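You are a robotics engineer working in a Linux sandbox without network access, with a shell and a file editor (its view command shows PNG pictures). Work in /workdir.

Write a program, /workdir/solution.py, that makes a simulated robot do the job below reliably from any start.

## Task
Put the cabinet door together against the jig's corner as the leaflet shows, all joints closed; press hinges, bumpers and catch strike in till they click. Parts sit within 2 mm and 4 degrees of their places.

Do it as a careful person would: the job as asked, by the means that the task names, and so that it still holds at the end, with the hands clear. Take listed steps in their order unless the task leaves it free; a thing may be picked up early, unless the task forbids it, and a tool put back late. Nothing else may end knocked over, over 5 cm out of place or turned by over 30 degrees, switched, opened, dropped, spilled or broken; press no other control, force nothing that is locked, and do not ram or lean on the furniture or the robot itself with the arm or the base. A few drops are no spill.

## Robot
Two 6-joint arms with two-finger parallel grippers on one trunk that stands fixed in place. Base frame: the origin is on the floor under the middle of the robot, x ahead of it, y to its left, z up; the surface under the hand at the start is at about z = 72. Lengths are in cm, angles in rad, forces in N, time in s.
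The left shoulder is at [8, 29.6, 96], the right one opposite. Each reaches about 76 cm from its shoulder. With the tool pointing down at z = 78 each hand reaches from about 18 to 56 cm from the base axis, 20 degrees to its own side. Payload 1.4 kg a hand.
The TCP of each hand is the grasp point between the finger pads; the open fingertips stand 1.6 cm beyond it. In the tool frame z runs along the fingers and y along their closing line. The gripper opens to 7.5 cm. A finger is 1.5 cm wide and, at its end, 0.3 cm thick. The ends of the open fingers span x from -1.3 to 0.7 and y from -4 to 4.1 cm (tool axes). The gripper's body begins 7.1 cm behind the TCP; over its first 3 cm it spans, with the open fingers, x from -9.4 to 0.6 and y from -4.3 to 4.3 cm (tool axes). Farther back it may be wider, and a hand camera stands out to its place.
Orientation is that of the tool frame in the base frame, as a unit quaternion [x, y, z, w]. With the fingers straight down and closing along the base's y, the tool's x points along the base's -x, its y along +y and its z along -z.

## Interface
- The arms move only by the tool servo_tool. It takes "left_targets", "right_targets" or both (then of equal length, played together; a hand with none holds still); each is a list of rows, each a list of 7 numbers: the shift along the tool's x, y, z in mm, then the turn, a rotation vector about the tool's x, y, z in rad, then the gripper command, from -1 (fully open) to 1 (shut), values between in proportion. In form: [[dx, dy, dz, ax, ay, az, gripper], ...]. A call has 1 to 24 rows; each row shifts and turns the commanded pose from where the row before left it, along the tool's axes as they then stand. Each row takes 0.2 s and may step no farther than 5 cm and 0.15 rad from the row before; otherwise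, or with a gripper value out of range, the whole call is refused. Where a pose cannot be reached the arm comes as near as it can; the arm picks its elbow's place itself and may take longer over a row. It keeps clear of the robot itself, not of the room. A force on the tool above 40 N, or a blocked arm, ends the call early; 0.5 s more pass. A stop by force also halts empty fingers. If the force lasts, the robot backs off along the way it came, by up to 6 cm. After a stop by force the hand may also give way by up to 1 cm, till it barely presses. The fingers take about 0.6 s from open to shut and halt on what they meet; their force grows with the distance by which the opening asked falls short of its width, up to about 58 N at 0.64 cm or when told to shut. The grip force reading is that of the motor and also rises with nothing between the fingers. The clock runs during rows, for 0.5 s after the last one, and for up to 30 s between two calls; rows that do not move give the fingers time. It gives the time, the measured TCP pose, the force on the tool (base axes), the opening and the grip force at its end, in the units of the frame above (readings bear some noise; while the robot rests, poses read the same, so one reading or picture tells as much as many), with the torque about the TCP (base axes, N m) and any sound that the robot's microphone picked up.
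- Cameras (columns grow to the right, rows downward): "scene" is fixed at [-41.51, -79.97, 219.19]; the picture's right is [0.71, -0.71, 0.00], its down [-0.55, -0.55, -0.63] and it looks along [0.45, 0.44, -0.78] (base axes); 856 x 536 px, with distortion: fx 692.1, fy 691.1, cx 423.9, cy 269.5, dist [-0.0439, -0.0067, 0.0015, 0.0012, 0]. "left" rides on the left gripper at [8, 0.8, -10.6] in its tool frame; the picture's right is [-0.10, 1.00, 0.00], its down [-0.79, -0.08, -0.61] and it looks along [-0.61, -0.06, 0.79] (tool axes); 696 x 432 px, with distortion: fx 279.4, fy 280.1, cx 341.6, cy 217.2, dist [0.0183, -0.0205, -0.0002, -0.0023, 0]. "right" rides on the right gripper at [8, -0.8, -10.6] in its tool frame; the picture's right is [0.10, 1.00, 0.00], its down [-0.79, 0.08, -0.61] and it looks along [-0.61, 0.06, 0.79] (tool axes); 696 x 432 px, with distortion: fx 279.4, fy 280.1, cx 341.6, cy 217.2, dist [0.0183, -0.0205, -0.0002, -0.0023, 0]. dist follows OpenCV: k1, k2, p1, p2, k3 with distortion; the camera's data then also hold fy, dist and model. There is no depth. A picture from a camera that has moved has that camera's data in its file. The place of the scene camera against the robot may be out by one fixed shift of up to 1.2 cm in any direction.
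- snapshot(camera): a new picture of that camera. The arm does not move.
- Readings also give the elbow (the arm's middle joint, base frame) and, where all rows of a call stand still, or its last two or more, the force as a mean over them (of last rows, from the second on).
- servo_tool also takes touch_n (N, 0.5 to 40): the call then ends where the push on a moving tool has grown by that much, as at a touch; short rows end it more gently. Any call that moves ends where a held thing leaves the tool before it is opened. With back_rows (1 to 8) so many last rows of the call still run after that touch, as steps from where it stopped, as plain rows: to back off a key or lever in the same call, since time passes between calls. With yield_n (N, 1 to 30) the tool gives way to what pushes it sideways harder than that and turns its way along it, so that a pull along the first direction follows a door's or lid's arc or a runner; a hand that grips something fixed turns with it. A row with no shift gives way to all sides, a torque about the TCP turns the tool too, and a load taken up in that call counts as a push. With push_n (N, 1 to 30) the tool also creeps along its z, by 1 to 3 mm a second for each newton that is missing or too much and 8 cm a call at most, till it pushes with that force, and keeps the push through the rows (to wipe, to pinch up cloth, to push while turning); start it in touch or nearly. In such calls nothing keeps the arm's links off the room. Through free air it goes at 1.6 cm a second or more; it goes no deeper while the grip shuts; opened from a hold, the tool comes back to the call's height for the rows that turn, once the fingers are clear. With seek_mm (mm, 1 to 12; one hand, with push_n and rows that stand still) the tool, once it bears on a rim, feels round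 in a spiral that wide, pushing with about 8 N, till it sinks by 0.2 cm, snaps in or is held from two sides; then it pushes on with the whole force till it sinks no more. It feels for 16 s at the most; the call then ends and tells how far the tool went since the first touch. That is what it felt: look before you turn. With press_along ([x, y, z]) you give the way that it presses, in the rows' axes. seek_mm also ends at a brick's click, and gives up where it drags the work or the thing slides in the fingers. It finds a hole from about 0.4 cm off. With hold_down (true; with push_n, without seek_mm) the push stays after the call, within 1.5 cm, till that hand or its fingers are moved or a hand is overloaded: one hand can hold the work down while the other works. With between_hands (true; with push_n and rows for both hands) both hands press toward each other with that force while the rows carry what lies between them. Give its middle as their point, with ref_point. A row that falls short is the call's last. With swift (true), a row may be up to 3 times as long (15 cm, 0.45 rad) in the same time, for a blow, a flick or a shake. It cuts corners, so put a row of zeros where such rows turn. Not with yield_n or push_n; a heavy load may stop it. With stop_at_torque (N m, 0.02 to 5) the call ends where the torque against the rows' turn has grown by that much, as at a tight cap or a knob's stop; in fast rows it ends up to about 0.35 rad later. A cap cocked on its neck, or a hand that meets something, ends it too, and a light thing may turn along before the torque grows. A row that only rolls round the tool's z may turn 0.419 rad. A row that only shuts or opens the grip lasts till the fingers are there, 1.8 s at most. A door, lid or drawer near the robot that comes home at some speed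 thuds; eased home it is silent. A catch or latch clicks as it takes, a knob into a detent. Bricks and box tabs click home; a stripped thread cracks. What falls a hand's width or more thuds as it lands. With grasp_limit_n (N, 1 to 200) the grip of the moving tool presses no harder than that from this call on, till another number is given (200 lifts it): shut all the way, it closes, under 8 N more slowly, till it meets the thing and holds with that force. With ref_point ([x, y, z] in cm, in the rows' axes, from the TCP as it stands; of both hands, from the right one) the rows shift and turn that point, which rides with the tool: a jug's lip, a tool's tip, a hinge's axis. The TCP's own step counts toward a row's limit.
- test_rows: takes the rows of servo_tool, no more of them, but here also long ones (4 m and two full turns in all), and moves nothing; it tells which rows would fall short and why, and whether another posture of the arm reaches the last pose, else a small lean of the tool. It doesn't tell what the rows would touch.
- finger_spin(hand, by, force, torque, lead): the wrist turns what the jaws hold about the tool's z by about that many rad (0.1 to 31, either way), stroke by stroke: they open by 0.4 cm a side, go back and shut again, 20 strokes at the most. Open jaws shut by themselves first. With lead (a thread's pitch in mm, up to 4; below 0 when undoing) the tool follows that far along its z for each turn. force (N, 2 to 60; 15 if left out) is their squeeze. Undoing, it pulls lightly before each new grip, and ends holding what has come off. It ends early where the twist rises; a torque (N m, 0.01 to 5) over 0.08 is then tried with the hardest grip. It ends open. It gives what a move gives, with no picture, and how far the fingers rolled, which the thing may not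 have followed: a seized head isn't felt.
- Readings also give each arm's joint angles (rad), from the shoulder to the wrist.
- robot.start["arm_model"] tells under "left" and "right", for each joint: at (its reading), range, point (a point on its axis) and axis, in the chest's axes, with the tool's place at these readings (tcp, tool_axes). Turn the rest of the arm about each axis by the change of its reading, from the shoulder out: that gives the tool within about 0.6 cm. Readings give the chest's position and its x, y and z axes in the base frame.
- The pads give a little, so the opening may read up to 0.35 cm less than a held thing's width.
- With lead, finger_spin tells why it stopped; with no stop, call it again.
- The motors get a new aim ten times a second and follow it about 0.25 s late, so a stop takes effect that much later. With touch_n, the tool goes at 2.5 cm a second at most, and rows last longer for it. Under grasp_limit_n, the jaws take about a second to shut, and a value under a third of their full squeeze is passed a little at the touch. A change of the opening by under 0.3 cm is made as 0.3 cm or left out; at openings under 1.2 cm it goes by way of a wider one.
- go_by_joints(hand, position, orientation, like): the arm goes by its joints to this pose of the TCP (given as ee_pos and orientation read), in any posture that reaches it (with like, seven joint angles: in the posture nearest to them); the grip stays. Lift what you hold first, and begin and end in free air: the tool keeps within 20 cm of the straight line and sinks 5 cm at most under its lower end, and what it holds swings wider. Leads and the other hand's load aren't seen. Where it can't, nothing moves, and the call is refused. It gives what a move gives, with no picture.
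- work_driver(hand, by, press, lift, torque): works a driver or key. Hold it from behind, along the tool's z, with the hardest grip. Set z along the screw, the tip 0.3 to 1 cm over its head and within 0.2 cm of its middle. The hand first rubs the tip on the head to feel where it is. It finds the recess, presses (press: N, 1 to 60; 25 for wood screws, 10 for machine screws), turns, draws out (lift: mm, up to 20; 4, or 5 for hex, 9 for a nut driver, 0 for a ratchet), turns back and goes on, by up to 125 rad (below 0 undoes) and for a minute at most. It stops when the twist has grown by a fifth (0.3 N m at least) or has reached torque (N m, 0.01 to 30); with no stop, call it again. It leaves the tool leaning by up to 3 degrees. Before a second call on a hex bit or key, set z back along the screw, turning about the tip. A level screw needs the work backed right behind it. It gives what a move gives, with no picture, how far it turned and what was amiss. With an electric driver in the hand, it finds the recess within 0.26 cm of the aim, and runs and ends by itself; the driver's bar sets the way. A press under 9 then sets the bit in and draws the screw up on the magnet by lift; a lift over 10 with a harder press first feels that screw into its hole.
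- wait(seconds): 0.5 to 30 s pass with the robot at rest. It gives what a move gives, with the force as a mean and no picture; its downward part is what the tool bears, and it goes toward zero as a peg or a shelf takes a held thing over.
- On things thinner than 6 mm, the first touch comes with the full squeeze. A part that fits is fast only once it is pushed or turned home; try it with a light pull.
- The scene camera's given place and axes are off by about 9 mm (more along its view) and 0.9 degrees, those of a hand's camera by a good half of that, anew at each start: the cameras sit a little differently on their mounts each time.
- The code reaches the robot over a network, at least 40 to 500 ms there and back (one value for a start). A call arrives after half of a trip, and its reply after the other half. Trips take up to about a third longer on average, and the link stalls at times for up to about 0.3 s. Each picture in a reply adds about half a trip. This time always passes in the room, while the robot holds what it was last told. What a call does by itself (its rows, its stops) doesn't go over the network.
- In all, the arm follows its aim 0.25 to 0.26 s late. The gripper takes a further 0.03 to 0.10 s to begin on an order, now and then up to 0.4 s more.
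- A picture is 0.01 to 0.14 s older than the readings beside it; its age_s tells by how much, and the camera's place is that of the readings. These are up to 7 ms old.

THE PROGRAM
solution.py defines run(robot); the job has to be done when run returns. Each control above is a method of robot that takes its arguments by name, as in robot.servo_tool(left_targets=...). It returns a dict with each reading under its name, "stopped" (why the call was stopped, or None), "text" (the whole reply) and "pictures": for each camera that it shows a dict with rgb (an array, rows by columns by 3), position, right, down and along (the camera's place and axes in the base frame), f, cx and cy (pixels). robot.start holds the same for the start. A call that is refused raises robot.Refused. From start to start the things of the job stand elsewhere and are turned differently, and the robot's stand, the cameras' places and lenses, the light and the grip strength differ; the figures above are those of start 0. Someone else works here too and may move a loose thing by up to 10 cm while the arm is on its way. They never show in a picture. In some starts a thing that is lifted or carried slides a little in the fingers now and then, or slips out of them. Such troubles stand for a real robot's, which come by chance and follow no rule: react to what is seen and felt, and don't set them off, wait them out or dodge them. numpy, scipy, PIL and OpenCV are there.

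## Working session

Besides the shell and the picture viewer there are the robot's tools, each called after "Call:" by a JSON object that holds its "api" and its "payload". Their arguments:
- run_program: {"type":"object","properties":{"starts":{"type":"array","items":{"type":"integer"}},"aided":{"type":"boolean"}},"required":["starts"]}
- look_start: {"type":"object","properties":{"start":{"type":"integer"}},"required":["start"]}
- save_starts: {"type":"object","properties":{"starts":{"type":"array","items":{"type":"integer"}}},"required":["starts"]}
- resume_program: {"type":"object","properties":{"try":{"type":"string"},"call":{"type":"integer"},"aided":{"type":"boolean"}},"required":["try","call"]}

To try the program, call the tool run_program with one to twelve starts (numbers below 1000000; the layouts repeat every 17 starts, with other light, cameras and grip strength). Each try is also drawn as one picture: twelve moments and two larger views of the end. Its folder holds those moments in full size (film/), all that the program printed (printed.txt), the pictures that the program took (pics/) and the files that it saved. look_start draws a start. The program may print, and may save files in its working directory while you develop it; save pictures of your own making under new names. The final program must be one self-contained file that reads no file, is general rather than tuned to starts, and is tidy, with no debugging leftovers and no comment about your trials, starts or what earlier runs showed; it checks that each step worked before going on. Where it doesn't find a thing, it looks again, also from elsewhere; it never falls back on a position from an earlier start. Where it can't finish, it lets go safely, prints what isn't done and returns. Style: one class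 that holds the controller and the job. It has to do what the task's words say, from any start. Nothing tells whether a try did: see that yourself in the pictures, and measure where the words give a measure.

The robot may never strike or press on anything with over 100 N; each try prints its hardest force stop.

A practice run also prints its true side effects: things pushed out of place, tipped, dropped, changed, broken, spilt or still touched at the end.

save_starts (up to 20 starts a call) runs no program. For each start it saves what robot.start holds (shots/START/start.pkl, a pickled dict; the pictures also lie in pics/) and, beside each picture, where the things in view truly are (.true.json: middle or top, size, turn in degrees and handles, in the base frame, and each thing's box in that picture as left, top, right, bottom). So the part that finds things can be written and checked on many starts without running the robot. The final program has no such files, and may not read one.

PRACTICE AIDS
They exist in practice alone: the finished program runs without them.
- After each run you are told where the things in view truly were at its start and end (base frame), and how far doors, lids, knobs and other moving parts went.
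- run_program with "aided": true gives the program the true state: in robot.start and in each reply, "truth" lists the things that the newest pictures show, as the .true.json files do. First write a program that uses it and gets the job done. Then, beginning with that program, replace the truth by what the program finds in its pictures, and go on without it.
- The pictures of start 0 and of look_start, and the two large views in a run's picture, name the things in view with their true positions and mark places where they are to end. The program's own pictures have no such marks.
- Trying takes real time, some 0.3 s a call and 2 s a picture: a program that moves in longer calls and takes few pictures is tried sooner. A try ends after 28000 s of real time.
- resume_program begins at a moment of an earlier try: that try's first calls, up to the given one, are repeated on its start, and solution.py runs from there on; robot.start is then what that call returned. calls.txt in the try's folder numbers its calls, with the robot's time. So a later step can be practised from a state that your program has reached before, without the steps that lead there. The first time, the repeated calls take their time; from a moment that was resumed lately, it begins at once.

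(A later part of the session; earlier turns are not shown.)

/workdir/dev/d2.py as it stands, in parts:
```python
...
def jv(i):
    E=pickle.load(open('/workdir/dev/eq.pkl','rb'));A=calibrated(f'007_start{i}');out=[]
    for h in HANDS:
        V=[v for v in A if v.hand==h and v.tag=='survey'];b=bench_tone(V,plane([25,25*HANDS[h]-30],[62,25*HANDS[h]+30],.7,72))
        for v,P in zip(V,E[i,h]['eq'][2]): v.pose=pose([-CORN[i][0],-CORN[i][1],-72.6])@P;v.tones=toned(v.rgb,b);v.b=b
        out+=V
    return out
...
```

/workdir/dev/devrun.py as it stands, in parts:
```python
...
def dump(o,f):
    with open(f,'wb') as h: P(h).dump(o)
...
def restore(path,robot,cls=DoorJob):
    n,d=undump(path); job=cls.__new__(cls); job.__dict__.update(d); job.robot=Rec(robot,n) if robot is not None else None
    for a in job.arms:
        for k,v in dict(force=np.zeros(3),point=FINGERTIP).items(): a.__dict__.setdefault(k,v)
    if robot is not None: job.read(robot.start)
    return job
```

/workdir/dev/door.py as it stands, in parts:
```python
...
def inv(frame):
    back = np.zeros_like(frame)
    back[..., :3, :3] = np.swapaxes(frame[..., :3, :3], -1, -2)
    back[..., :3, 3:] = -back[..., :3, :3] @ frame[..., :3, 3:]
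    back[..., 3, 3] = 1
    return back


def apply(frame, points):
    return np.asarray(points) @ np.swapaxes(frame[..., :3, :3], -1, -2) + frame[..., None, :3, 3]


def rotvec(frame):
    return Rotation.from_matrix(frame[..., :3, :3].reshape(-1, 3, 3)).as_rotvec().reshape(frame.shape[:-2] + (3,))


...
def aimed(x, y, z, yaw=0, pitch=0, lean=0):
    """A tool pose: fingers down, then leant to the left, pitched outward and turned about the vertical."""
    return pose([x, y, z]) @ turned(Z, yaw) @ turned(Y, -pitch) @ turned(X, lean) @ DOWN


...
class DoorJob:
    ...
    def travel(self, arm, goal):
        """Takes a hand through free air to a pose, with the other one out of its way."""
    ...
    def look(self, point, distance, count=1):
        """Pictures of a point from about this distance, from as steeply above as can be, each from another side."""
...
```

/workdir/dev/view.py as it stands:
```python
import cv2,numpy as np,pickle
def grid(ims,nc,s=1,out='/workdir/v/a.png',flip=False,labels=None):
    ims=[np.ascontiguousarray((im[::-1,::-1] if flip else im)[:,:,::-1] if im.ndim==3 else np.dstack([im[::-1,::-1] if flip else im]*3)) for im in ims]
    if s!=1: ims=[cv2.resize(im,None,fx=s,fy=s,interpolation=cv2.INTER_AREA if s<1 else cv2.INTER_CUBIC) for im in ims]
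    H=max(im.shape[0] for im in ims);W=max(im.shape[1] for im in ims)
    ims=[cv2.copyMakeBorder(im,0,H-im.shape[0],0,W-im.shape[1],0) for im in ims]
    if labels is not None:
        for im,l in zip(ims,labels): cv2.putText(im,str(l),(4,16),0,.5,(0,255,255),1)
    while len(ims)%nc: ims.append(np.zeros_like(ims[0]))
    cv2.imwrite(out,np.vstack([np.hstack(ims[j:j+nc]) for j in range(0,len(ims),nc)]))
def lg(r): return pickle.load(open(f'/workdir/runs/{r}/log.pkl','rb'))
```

```bash
cd /workdir; cat runs/019_start7/printed.txt | cut -c1-200 | head -32
```

```text
[np.float64(0.25670801085054495), np.float64(0.37499999999999994)]
[490] plan rail left cost 12.9 1.9 stop 10 of 1 [-16.5   17.5    0.35] tool z [ 0.13 -0.   -0.99] at [-0.32  0.    1.21]
[498] confirm rail 0.94 [0.14 0.02 0.   0.   0.   0.  ] [ 2.42 27.58  0.35]
[507]  down [-0.07 -0.03 -0.28  0.    0.   -0.  ]
[512]  settled [ 0.13  0.04  0.2   0.   -0.   -0.  ]
[513]  closed 4.93 51.0 [ 0.06  0.01  0.16  0.   -0.01 -0.  ]
[515] confirm rail 0.87 [ 0.01  0.02  0.07  0.   -0.01 -0.  ] [ 2.16 27.55  3.82]
[515]  in hand True 4.93 [-0.26 -0.01  1.3 ]
[520] confirm rail 0.67 [-0.01 -0.04 -0.03 -0.   -0.   -0.  ] [-16.74  17.43   3.14]
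[520]  in hand True 4.93 [-0.29 -0.    1.34]
[523]  put [-0.17 -0.01 -0.11 -0.    0.    0.  ]
[527] confirm rail 0.94 [-0.14  0.03  0.    0.    0.    0.  ] [-16.64  17.53   0.35]
[527] plan rail left cost 3.8 2.4 stop 0 of 1 [-12.7  -27.2    0.95] tool z [-0.    0.26 -0.97] at [1.38 0.   1.24]
[537] confirm rail 0.94 [-0.04  0.01  0.    0.    0.   -0.  ] [-16.68  17.54   0.35]
[541]  down [-0.01 -0.02 -0.04 -0.   -0.   -0.  ]
[541]  settled [-0.01 -0.02 -0.04 -0.   -0.   -0.  ]
[543]  closed 4.93 51.0 [-0.09 -0.01 -0.13  0.   -0.   -0.  ]
[545] confirm rail 0.85 [-0.1   0.06 -0.07  0.    0.   -0.  ] [-16.74  17.61   4.16]
[545]  in hand True 4.93 [1.45 0.01 1.19]
[550] confirm rail 0.78 [ 0.01  0.02  0.08  0.01 -0.02  0.01] [-12.55 -26.84   3.85]
[550]  in hand True 4.93 [1.43 0.02 1.14]
[556]  put [ 0.07 -0.12  0.35 -0.   -0.01 -0.  ]
[559] confirm rail 0.9 [ 0.19 -0.17  0.    0.    0.   -0.01] [-12.51 -27.37   0.95]
[575]  push rail [0. 1. 0.] right cost 4.5 tool [-0.07  0.25 -0.97] [-0.97 -0.26 -0.  ] travel 1.96 [ 0.02  0.07 -0.08]
[577]  slid [ 0.23  0.14  0.14  0.   -0.   -0.  ] [-4.4, -3.1, 1.7] None
[579]  pushed [ 0.19  0.3   0.2   0.01 -0.   -0.  ] [2.3, -4.6, 1.1] None
[582] confirm rail 0.5 [ 0.09 -0.42  0.    0.    0.   -0.02] [-12.42 -25.83   0.95]
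[590]  push rail [1. 0. 0.] right cost 2.4 tool [ 0.26  0.   -0.97] [-0. -1. -0.] travel 1.01 [-0.03 -0.06  0.04]
[592]  slid [ 0.27  0.09  0.16 -0.   -0.    0.  ] [-2.2, -1.0, 1.0] None
[594]  pushed [ 0.35  0.12  0.18  0.   -0.01 -0.  ] [-5.3, 0.5, 1.4] None
[597] confirm rail 0.53 [ 0.08 -0.1   0.    0.    0.    0.04] [-11.42 -25.5    0.95]
CHECKPOINT c call 388 t 598.3
```

```bash
cd /workdir; grep -o '"centre": \[[^]]*\]' shots/7/pics/000_scene.true.json | head -3; cat > solution.py <<'E'
import sys; sys.path.insert(0,'/workdir/dev')
from devrun import *
def run(robot):
    j=restore('/workdir/runs/019_start7/ck_c.pkl',robot)
    for p in ([-5.5,-28,1.9],[-17,-27,1.9],[-17.5,-14,1.9]):
        V=j.look(np.array(p),13,1)
    j.travel(j.right,aimed(-12,-20,14,0,20))
    a=j.right
    for (y,z,yaw,pitch) in ((20,76,0,45),(20,81,0,45),(20,88,0,45),(10,81,0,45),(0,81,0,45),(0,75,0,45),(-15,81,0,45),(-30,76,0,45),(-30,82,0,45),(0,76,0,0),(0,82,0,0),(15,76,30,0),(15,82,30,0),(-25,76,0,0),(-25,82,0,0),(0,76,90,0),(-25,76,90,0),(-25,76,0,-20),(0,76,0,20)):
        path=np.array([aimed(x,y,z,yaw,pitch) for x in np.arange(40,16.5,-1)]);steps=inv(np.concatenate([[a.command],path[:-1]]))@path
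        r=robot.test_rows(right_targets=np.column_stack([10*steps[:,:3,3],rotvec(steps),np.ones(len(path))]).tolist())
        print(y,z,yaw,pitch,r['text'][:230].replace('\n',' '))
E
```

```text
"centre": [40.6, 30.8, 72.9]
"centre": [37.5, 21.2, 72.9]
"centre": [30.2, 39.6, 72.9]
```

Call:
{"api": "resume_program", "payload": {"try": "019_start7", "call": 388}}

```text
start 7: the program ran to its end; ended at 615 s after 27 calls; force stops 0; side effects: none; picture: runs/020_start7/film.png
truly, at the start (base frame, cm): hinge stile middle [40.6, 30.8, 72.9], turned -1.0 degrees; catch stile middle [37.5, 21.2, 72.9], turned -179.0 degrees; door rail middle [30.2, 39.6, 72.9], turned -101.0 degrees; door rail middle [54.0, 41.6, 72.9], turned -90.0 degrees; door plank middle [34.0, -21.6, 73.2], turned 4.0 degrees; door plank middle [35.8, -28.9, 73.2], turned 4.0 degrees; door plank middle [33.3, -36.6, 73.2], turned -4.0 degrees; cup hinge middle [52.1, -35.3, 73.1], turned 18.0 degrees; cup hinge middle [59.2, -45.1, 73.1], turned 178.0 degrees; press-in bumper middle [38.7, -44.2, 72.7], turned -24.0 degrees; catch strike middle [51.4, -28.1, 72.9], turned -115.0 degrees; press-in bumper middle [65.3, -31.5, 72.7], turned -179.0 degrees; leg socket middle [32.5, -58.5, 74.0], turned -97.0 degrees; leg socket middle [41.5, -58.5, 74.0], turned -82.0 degrees; leg socket middle [32.5, -67.5, 74.0], turned -85.0 degrees; leg socket middle [41.5, -67.5, 74.0], turned -93.0 degrees
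truly, at the end (base frame, cm): hinge stile middle [49.0, 0.0, 73.5], turned -90.0 degrees; catch stile middle [37.5, 21.2, 72.9], turned -179.0 degrees; door rail middle [40.2, 11.5, 73.5], turned -90.0 degrees; door rail middle [40.2, -11.3, 73.5], turned 90.0 degrees; door plank middle [44.8, 0.1, 73.5], turned 90.0 degrees; door plank middle [40.4, 0.1, 73.5], turned 90.0 degrees; door plank middle [35.9, 0.1, 73.5], turned -90.0 degrees; cup hinge middle [52.1, -35.3, 73.1], turned 18.0 degrees; cup hinge middle [59.2, -45.1, 73.1], turned 178.0 degrees; catch strike middle [51.4, -28.1, 72.9], turned -115.0 degrees; press-in bumper middle [65.3, -31.5, 72.7], turned -179.0 degrees; door leaflet middle [63.4, 2.5, 85.3], turned -90.0 degrees
bot's body; short by 1.3 cm and 0.0 rad; no clear posture reaches the last pose from here)
-15 81 0 45 right hand would fall short: row 9, 10, 11, 12, 13, 14, 15, 16, 17, 18, 19, 20, 21, 22, 23, 24 (row 9: the arm would meet the robot's body; short by 0.4 cm and 0.0 rad; no clear posture reaches the last pose from here)
-30 76 0 45 right hand would fall short: row 10, 11, 12, 13, 14, 15, 16, 17, 18, 19, 20, 21, 22, 23, 24 (row 10: the arm would meet the robot's body; short by 1.2 cm and 0.0 rad; no clear posture reaches the last pose from here)
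-30 82 0 45 right hand would fall short: row 10, 11, 12, 13, 14, 15, 16, 17, 18, 19, 20, 21, 22, 23, 24 (row 10: the arm would meet the robot's body; short by 1.3 cm and 0.0 rad; no clear posture reaches the last pose from here)
0 76 0 0 every row is in reach
0 82 0 0 every row is in reach
15 76 30 0 right hand would fall short: row 1, 2, 3, 4, 5, 6, 7, 8, 9, 10, 11, 12, 23, 24 (row 1: the arm can't take that pose from this posture; short by 7.7 cm and 0.192 rad; no clear posture reaches the last pose from here; it does with t
15 82 30 0 right hand would fall short: row 1, 2, 3, 4, 5, 6, 7, 8, 9, 10, 11, 12, 13, 14, 24 (row 1: joint 4 at its end (1 is at the shoulder); short by 7.9 cm and 0.209 rad; no clear posture reaches the last pose from here)
-25 76 0 0 right hand would fall short: row 22, 23, 24 (row 22: the arm would meet the robot's body; short by 1.1 cm and 0.0 rad; no clear posture reaches the last pose from here; it does with the tool turned by [-0.192, 0.192, 0.0] rad abou
-25 82 0 0 right hand would fall short: row 20, 21, 22, 23, 24 (row 20: the arm would meet the robot's body; short by 0.8 cm and 0.0 rad; no clear posture reaches the last pose from here)
0 76 90 0 right hand would fall short: row 21, 22, 23, 24 (row 21: the arm would meet the robot's body; short by 0.7 cm and 0.0 rad; no clear posture reaches the last pose from here; it does with the tool turned by [0.0, 0.524, 0.0] rad abo
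-25 76 90 0 right hand would fall short: row 21, 22, 23, 24 (row 21: the arm would meet the robot's body; short by 0.7 cm and 0.0 rad; no clear posture reaches the last pose from here; it does with the tool turned by [0.0, 0.524, 0.0] rad abo
-25 76 0 -20 every row is in reach
0 76 0 20 right hand would fall short: row 12, 13, 14, 15, 16, 17, 18, 19, 20, 21, 22, 23, 24 (row 12: the arm would meet the robot's body; short by 1.3 cm and 0.0 rad; no clear posture reaches the last pose from here; it does with the tool
```

```bash
cd /workdir; cat runs/020_start7/printed.txt | cut -c1-250 | head -12; cd dev; python - <<'E'
from view import *
import glob
F=sorted(glob.glob('/workdir/runs/020_start7/pics/*.png'))
ims=[cv2.imread(f)[:,:,::-1][0:300,150:550] for f in F[-3:]]
grid(ims,2,s=1.8)
E
```

```text
20 76 0 45 right hand would fall short: row 10, 11, 12, 13, 14, 15, 16, 17, 18, 19, 20, 21, 22, 23, 24 (row 10: the arm would meet the robot's body; short by 1.2 cm and 0.0 rad; no clear posture reaches the last pose from here)
20 81 0 45 right hand would fall short: row 9, 10, 11, 12, 13, 14, 15, 16, 17, 18, 19, 20, 21, 22, 23, 24 (row 9: the arm would meet the robot's body; short by 0.4 cm and 0.0 rad; no clear posture reaches the last pose from here)
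20 88 0 45 right hand would fall short: row 1, 2, 3, 4, 21, 22, 23, 24 (row 1: the arm can't take that pose from this posture; short by 2.0 cm and 0.035 rad; no clear posture reaches the last pose from here; it does with the tool turned by [
10 81 0 45 right hand would fall short: row 9, 10, 11, 12, 13, 14, 15, 16, 17, 18, 19, 20, 21, 22, 23, 24 (row 9: the arm would meet the robot's body; short by 0.4 cm and 0.0 rad; no clear posture reaches the last pose from here)
0 81 0 45 right hand would fall short: row 9, 10, 11, 12, 13, 14, 15, 16, 17, 18, 19, 20, 21, 22, 23, 24 (row 9: the arm would meet the robot's body; short by 0.4 cm and 0.0 rad; no clear posture reaches the last pose from here)
0 75 0 45 right hand would fall short: row 12, 13, 14, 15, 16, 17, 18, 19, 20, 21, 22, 23, 24 (row 12: the arm would meet the robot's body; short by 1.3 cm and 0.0 rad; no clear posture reaches the last pose from here)
-15 81 0 45 right hand would fall short: row 9, 10, 11, 12, 13, 14, 15, 16, 17, 18, 19, 20, 21, 22, 23, 24 (row 9: the arm would meet the robot's body; short by 0.4 cm and 0.0 rad; no clear posture reaches the last pose from here)
-30 76 0 45 right hand would fall short: row 10, 11, 12, 13, 14, 15, 16, 17, 18, 19, 20, 21, 22, 23, 24 (row 10: the arm would meet the robot's body; short by 1.2 cm and 0.0 rad; no clear posture reaches the last pose from here)
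-30 82 0 45 right hand would fall short: row 10, 11, 12, 13, 14, 15, 16, 17, 18, 19, 20, 21, 22, 23, 24 (row 10: the arm would meet the robot's body; short by 1.3 cm and 0.0 rad; no clear posture reaches the last pose from here)
0 76 0 0 every row is in reach
0 82 0 0 every row is in reach
15 76 30 0 right hand would fall short: row 1, 2, 3, 4, 5, 6, 7, 8, 9, 10, 11, 12, 23, 24 (row 1: the arm can't take that pose from this posture; short by 7.7 cm and 0.192 rad; no clear posture reaches the last pose from here; it does with t
```

View /workdir/v/a.png

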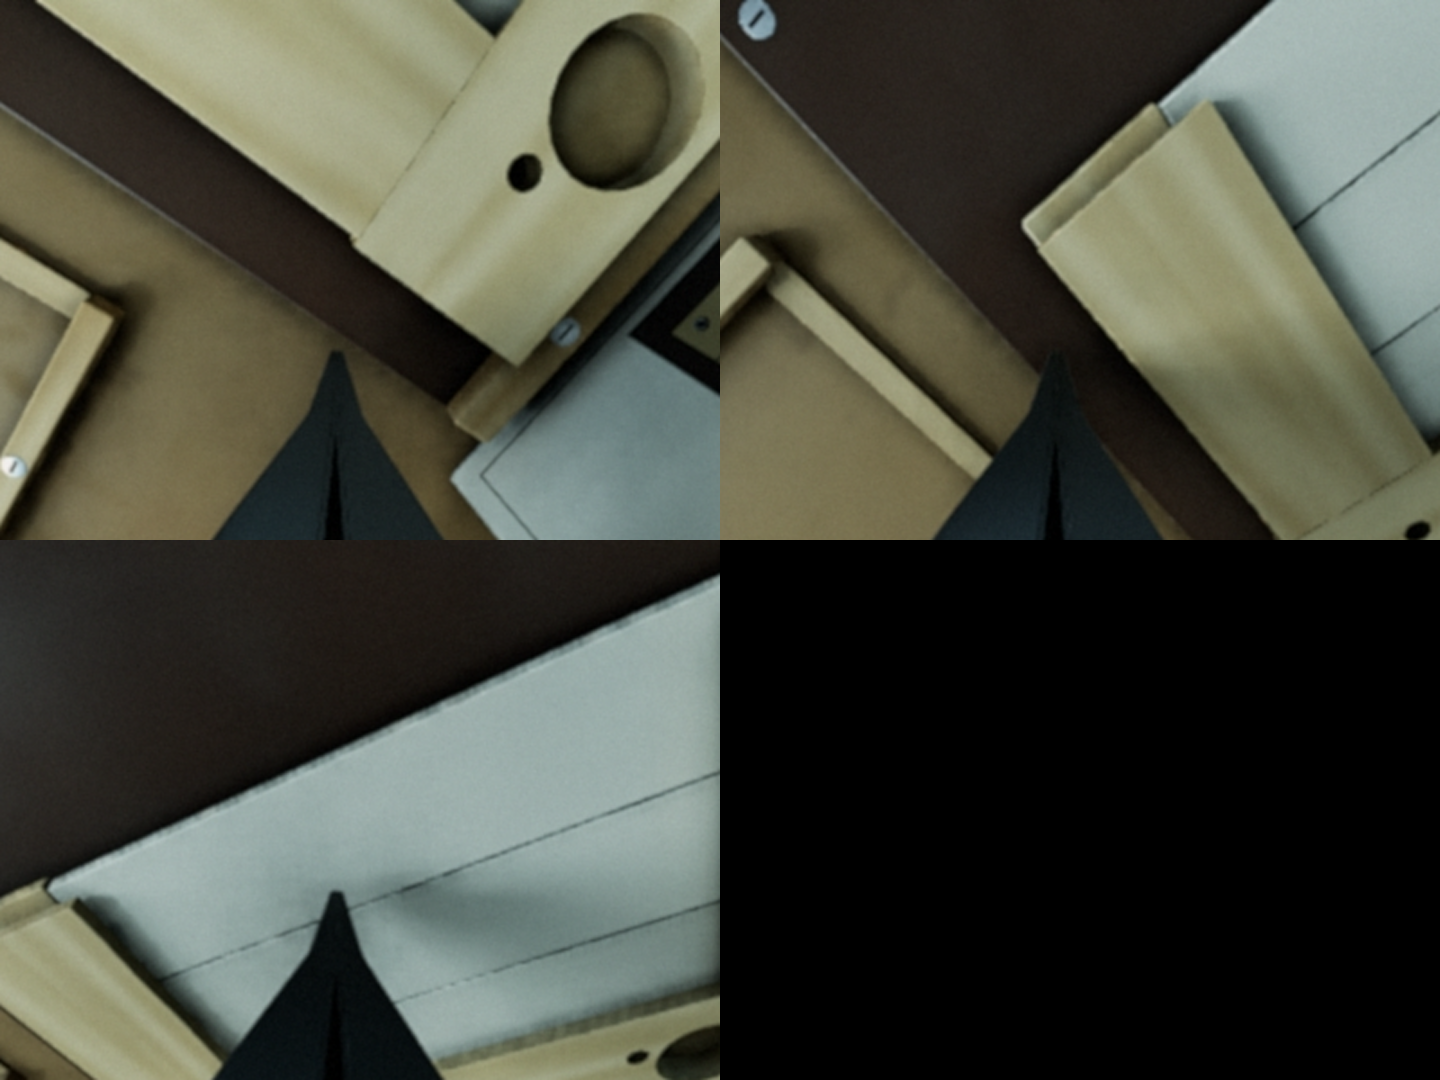

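```bash
cd /workdir; cat > solution.py <<'E'
import sys,re; sys.path.insert(0,'/workdir/dev')
from devrun import *
def run(robot):
    j=restore('/workdir/runs/019_start7/ck_c.pkl',robot)
    j.travel(j.right,aimed(-12,-20,14,0,20))
    a=j.right;out=[]
    C=[(-8,z,0,45) for z in (72,73,74,75,77,79,82,83,84,85,86,87)]+[(-8,z,0,0) for z in (72,73,73.5,74,74.5,75,75.5)]+[(-8,z,90,0) for z in (73,75,78,82,85)]+[(y,z,0,0) for y in (-18,-22,-30,-36,-42,-48) for z in (74,78,86)]+[(y,76,0,45) for y in (-40,-45,-50,-55)]+[(-8,74,0,p) for p in (-10,-20,-30)]+[(-8,74,y,0) for y in (30,60,-30,-60)]
    for (y,z,yaw,pitch) in C:
        xs=np.arange(36,12.5,-1);path=np.array([aimed(x,y,z,yaw,pitch) for x in xs]);steps=inv(np.concatenate([[a.command],path[:-1]]))@path
        t=robot.test_rows(right_targets=np.column_stack([10*steps[:,:3,3],rotvec(steps),np.ones(len(path))]).tolist())['text']
        m=re.search(r'\(row (\d+): (.*?); short by ([\d.]+)',t)
        if m:
            x=xs[int(m[1])-1]+float(m[3]);T=aimed(x,y,z,yaw,pitch);out.append((T,m[2]));print(y,z,yaw,pitch,'x %.1f'%x,'cam',apply(T,[[8,-.8,-10.6]])[0],m[2][-10:])
        else: print(y,z,yaw,pitch,'ok')
    pickle.dump(out,open('o.pkl','wb'))
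E
```

```text
(no output)
```

Call:
{"api": "resume_program", "payload": {"try": "019_start7", "call": 388}}

```text
start 7: the program ran to its end; ended at 607 s after 54 calls; force stops 0; side effects: none; picture: runs/021_start7/film.png
truly, at the start (base frame, cm): hinge stile middle [40.6, 30.8, 72.9], turned -1.0 degrees; catch stile middle [37.5, 21.2, 72.9], turned -179.0 degrees; door rail middle [30.2, 39.6, 72.9], turned -101.0 degrees; door rail middle [54.0, 41.6, 72.9], turned -90.0 degrees; door plank middle [34.0, -21.6, 73.2], turned 4.0 degrees; door plank middle [35.8, -28.9, 73.2], turned 4.0 degrees; door plank middle [33.3, -36.6, 73.2], turned -4.0 degrees; cup hinge middle [52.1, -35.3, 73.1], turned 18.0 degrees; cup hinge middle [59.2, -45.1, 73.1], turned 178.0 degrees; press-in bumper middle [38.7, -44.2, 72.7], turned -24.0 degrees; catch strike middle [51.4, -28.1, 72.9], turned -115.0 degrees; press-in bumper middle [65.3, -31.5, 72.7], turned -179.0 degrees; leg socket middle [32.5, -58.5, 74.0], turned -97.0 degrees; leg socket middle [41.5, -58.5, 74.0], turned -82.0 degrees; leg socket middle [32.5, -67.5, 74.0], turned -85.0 degrees; leg socket middle [41.5, -67.5, 74.0], turned -93.0 degrees
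truly, at the end (base frame, cm): hinge stile middle [49.0, 0.0, 73.5], turned -90.0 degrees; catch stile middle [37.5, 21.2, 72.9], turned -179.0 degrees; door rail middle [40.2, 11.5, 73.5], turned -90.0 degrees; door rail middle [40.2, -11.3, 73.5], turned 90.0 degrees; door plank middle [44.8, 0.1, 73.5], turned 90.0 degrees; door plank middle [40.4, 0.1, 73.5], turned 90.0 degrees; door plank middle [35.9, 0.1, 73.5], turned -90.0 degrees; cup hinge middle [52.1, -35.3, 73.1], turned 18.0 degrees; cup hinge middle [59.2, -45.1, 73.1], turned 178.0 degrees; catch strike middle [51.4, -28.1, 72.9], turned -115.0 degrees; press-in bumper middle [65.3, -31.5, 72.7], turned -179.0 degrees; door leaflet middle [63.4, 2.5, 85.3], turned -90.0 degrees
 45 x 29.2 cam [16.05 -8.8  75.84] bot's body
-8 75 0 45 x 30.1 cam [16.95 -8.8  76.84] bot's body
-8 77 0 45 x 32.2 cam [19.05 -8.8  78.84] bot's body
-8 79 0 45 x 32.3 cam [19.15 -8.8  80.84] bot's body
-8 82 0 45 x 32.3 cam [19.15 -8.8  83.84] bot's body
-8 83 0 45 x 32.3 cam [19.15 -8.8  84.84] bot's body
-8 84 0 45 x 32.3 cam [19.15 -8.8  85.84] bot's body
-8 85 0 45 x 18.1 cam [ 4.95 -8.8  86.84] bot's body
-8 86 0 45 x 16.9 cam [ 3.75 -8.8  87.84] bot's body
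-8 87 0 45 x 16.1 cam [ 2.95 -8.8  88.84] bot's body
-8 72 0 0 x 26.6 cam [18.6 -8.8 82.6] bot's body
-8 73 0 0 x 26.6 cam [18.6 -8.8 83.6] bot's body
-8 73.5 0 0 x 26.5 cam [18.5 -8.8 84.1] bot's body
-8 74 0 0 x 26.2 cam [18.2 -8.8 84.6] bot's body
-8 74.5 0 0 x 25.8 cam [17.8 -8.8 85.1] bot's body
-8 75 0 0 x 25.4 cam [17.4 -8.8 85.6] bot's body
-8 75.5 0 0 x 17.1 cam [ 9.1 -8.8 86.1] bot's body
-8 73 90 0 x 20.6 cam [ 21.4 -16.   83.6] bot's body
-8 75 90 0 x 20.6 cam [ 21.4 -16.   85.6] bot's body
-8 78 90 0 x 20.6 cam [ 21.4 -16.   88.6] bot's body
-8 82 90 0 x 18.1 cam [ 18.9 -16.   92.6] bot's body
-8 85 90 0 x 16.9 cam [ 17.7 -16.   95.6] bot's body
-18 74 0 0 x 26.0 cam [ 18.  -18.8  84.6] bot's body
-18 78 0 0 x 17.1 cam [  9.1 -18.8  88.6] bot's body
-18 86 0 0 x 17.1 cam [  9.1 -18.8  96.6] bot's body
-22 74 0 0 x 26.1 cam [ 18.1 -22.8  84.6] bot's body
-22 78 0 0 x 18.1 cam [ 10.1 -22.8  88.6] bot's body
-22 86 0 0 x 17.0 cam [  9.  -22.8  96.6] bot's body
-30 74 0 0 x 26.0 cam [ 18.  -30.8  84.6] bot's body
-30 78 0 0 x 20.1 cam [ 12.1 -30.8  88.6] bot's body
-30 86 0 0 x 22.5 cam [ 14.5 -30.8  96.6] bot's body
-36 74 0 0 x 25.9 cam [ 17.9 -36.8  84.6] bot's body
-36 78 0 0 x 18.1 cam [ 10.1 -36.8  88.6] bot's body
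-36 86 0 0 x 17.0 cam [  9.  -36.8  96.6] bot's body
-42 74 0 0 x 25.9 cam [ 17.9 -42.8  84.6] bot's body
-42 78 0 0 x 17.0 cam [  9.  -42.8  88.6] bot's body
-42 86 0 0 x 17.0 cam [  9.  -42.8  96.6] bot's body
-48 74 0 0 ok
-48 78 0 0 ok
-48 86 0 0 ok
-40 76 0 45 x 32.0 cam [ 18.85 -40.8   77.84] bot's body
-45 76 0 45 x 22.7 cam [  9.55 -45.8   77.84] bot's body
-50 76 0 45 ok
-55 76 0 45 ok
-8 74 0 -10 x 16.1 cam [10.06 -8.8  85.83] bot's body
-8 74 0 -20 x 15.1 cam [11.21 -8.8  86.7 ] bot's body
-8 74 0 -30 x 14.1 cam [12.47 -8.8  87.18] bot's body
-8 74 30 0 x 24.9 cam [ 18.37 -12.69  84.6 ] bot's body
-8 74 60 0 x 21.2 cam [ 17.89 -15.33  84.6 ] bot's body
-8 74 -30 0 x 25.5 cam [18.17 -4.69 84.6 ] bot's body
-8 74 -60 0 x 22.7 cam [18.01 -1.47 84.6 ] bot's body
```

```bash
cd /workdir; cat runs/021_start7/printed.txt | cut -c1-250 | head -20
```

```text
-8 72 0 45 x 27.9 cam [14.75 -8.8  73.84] bot's body
-8 73 0 45 x 28.1 cam [14.95 -8.8  74.84] bot's body
-8 74 0 45 x 29.2 cam [16.05 -8.8  75.84] bot's body
-8 75 0 45 x 30.1 cam [16.95 -8.8  76.84] bot's body
-8 77 0 45 x 32.2 cam [19.05 -8.8  78.84] bot's body
-8 79 0 45 x 32.3 cam [19.15 -8.8  80.84] bot's body
-8 82 0 45 x 32.3 cam [19.15 -8.8  83.84] bot's body
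-8 83 0 45 x 32.3 cam [19.15 -8.8  84.84] bot's body
-8 84 0 45 x 32.3 cam [19.15 -8.8  85.84] bot's body
-8 85 0 45 x 18.1 cam [ 4.95 -8.8  86.84] bot's body
-8 86 0 45 x 16.9 cam [ 3.75 -8.8  87.84] bot's body
-8 87 0 45 x 16.1 cam [ 2.95 -8.8  88.84] bot's body
-8 72 0 0 x 26.6 cam [18.6 -8.8 82.6] bot's body
-8 73 0 0 x 26.6 cam [18.6 -8.8 83.6] bot's body
-8 73.5 0 0 x 26.5 cam [18.5 -8.8 84.1] bot's body
-8 74 0 0 x 26.2 cam [18.2 -8.8 84.6] bot's body
-8 74.5 0 0 x 25.8 cam [17.8 -8.8 85.1] bot's body
-8 75 0 0 x 25.4 cam [17.4 -8.8 85.6] bot's body
-8 75.5 0 0 x 17.1 cam [ 9.1 -8.8 86.1] bot's body
-8 73 90 0 x 20.6 cam [ 21.4 -16.   83.6] bot's body
```

```bash
cd /workdir; ls; ls dev dev/src runs; wc -l dev/src/*; cat dev/build.sh; cat dev/devrun.py; cat solution.py
```

```text
dev
pics
runs
shots
solution.py
start0
v
dev:
G.pkl
__pycache__
an1.py
an2.py
ba0.py
ba1.py
build.sh
bund.pkl
c1.py
c2.py
c3.py
cache
cam.py
core0.py
d2.py
data.py
devbot.py
devrun.py
door.py
door_old.py
e1.pkl
e2.pkl
eq.pkl
ev1.py
ev2.py
f1.py
f2.py
f3.py
fin2.py
fin3.py
finger.py
fingers.pkl
fit0.py
g1.py
g2.py
g3.py
g4.py
g5.py
g6.py
g7.py
h0.pkl
h1.py
jig0.pkl
k1.py
kin.py
lay.py
m1.py
m2.py
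m3.py
m4.py
m5.py
m6.py
m7.py
m8.py
m9.py
o1.txt
o2.txt
p1.py
proxy.py
q1.py
q2.py
q3.py
src
t1.py
t2.py
t3.py
t4.py
view.py
w1.pkl
w1.txt
w2.pkl
w2.txt
wide.py

dev/src:
00_head.py
10_robot.py
15_parts.py
20_pictures.py
25_fit.py
30_find.py
40_plan.py
50_class.py
60_handle.py
99_run.py

runs:
002_start1
003_start14
005_start14
005_start16
005_start26
006_start1
006_start16
007_start0
007_start1
007_start10
007_start11
007_start2
007_start3
007_start4
007_start5
007_start6
007_start7
007_start8
007_start9
008_start16
009_start13
009_start7
010_start7
011_start7
012_start7
013_start7
014_start7
015_start7
016_start7
017_start7
018_start7
019_start7
020_start7
021_start7
   80 dev/src/00_head.py
  135 dev/src/10_robot.py
   77 dev/src/15_parts.py
  244 dev/src/20_pictures.py
  121 dev/src/25_fit.py
  160 dev/src/30_find.py
  115 dev/src/40_plan.py
  161 dev/src/50_class.py
  230 dev/src/60_handle.py
    4 dev/src/99_run.py
 1327 total
cat /workdir/dev/src/*.py > /workdir/dev/door.py
import os; os.environ['OPENBLAS_NUM_THREADS']='1'
import pickle,time,sys,io,json,zlib
import numpy as np,cv2
cv2.setNumThreads(1)
import door
from door import *
np.set_printoptions(precision=2,suppress=True,linewidth=220)
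KINDS={v.name:v for v in vars(door).values() if isinstance(v,SimpleNamespace) and hasattr(v,'pieces')}
class Rec:
    def __init__(s,robot,n=0):
        s._r=robot; s.start=robot.start; s.Refused=robot.Refused; s.n=n; s.log=[]
    def __getattr__(s,name):
        f=getattr(s._r,name)
        def g(**kw):
            r=f(**kw); s.n+=1; s.log.append((s.n,name,kw,{k:v for k,v in r.items() if k!='pictures'})); return r
        return g
class P(pickle.Pickler):
    def persistent_id(s,o):
        if isinstance(o,SimpleNamespace) and hasattr(o,'pieces') and KINDS.get(getattr(o,'name',0)) is o: return o.name
        if isinstance(o,Rec): return 'robot'
class U(pickle.Unpickler):
    def persistent_load(s,i): return None if i=='robot' else KINDS[i]
def dump(o,f):
    with open(f,'wb') as h: P(h).dump(o)
def undump(f): return U(open(f,'rb')).load()
def save(job,name):
    d=dict(job.__dict__); d['reply']={k:v for k,v in d['reply'].items() if k!='pictures'}
    dump((job.robot.n,d),f'ck_{name}.pkl'); print('CHECKPOINT',name,'call',job.robot.n,'t',job.reply.get('time'))
def restore(path,robot,cls=DoorJob):
    n,d=undump(path); job=cls.__new__(cls); job.__dict__.update(d); job.robot=Rec(robot,n) if robot is not None else None
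    for a in job.arms:
        for k,v in dict(force=np.zeros(3),point=FINGERTIP).items(): a.__dict__.setdefault(k,v)
    if robot is not None: job.read(robot.start)
    return job
import sys,re; sys.path.insert(0,'/workdir/dev')
from devrun import *
def run(robot):
    j=restore('/workdir/runs/019_start7/ck_c.pkl',robot)
    j.travel(j.right,aimed(-12,-20,14,0,20))
    a=j.right;out=[]
    C=[(-8,z,0,45) for z in (72,73,74,75,77,79,82,83,84,85,86,87)]+[(-8,z,0,0) for z in (72,73,73.5,74,74.5,75,75.5)]+[(-8,z,90,0) for z in (73,75,78,82,85)]+[(y,z,0,0) for y in (-18,-22,-30,-36,-42,-48) for z in (74,78,86)]+[(y,76,0,45) for y in (-40,-45,-50,-55)]+[(-8,74,0,p) for p in (-10,-20,-30)]+[(-8,74,y,0) for y in (30,60,-30,-60)]
    for (y,z,yaw,pitch) in C:
        xs=np.arange(36,12.5,-1);path=np.array([aimed(x,y,z,yaw,pitch) for x in xs]);steps=inv(np.concatenate([[a.command],path[:-1]]))@path
        t=robot.test_rows(right_targets=np.column_stack([10*steps[:,:3,3],rotvec(steps),np.ones(len(path))]).tolist())['text']
        m=re.search(r'\(row (\d+): (.*?); short by ([\d.]+)',t)
        if m:
            x=xs[int(m[1])-1]+float(m[3]);T=aimed(x,y,z,yaw,pitch);out.append((T,m[2]));print(y,z,yaw,pitch,'x %.1f'%x,'cam',apply(T,[[8,-.8,-10.6]])[0],m[2][-10:])
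        else: print(y,z,yaw,pitch,'ok')
    pickle.dump(out,open('o.pkl','wb'))
```

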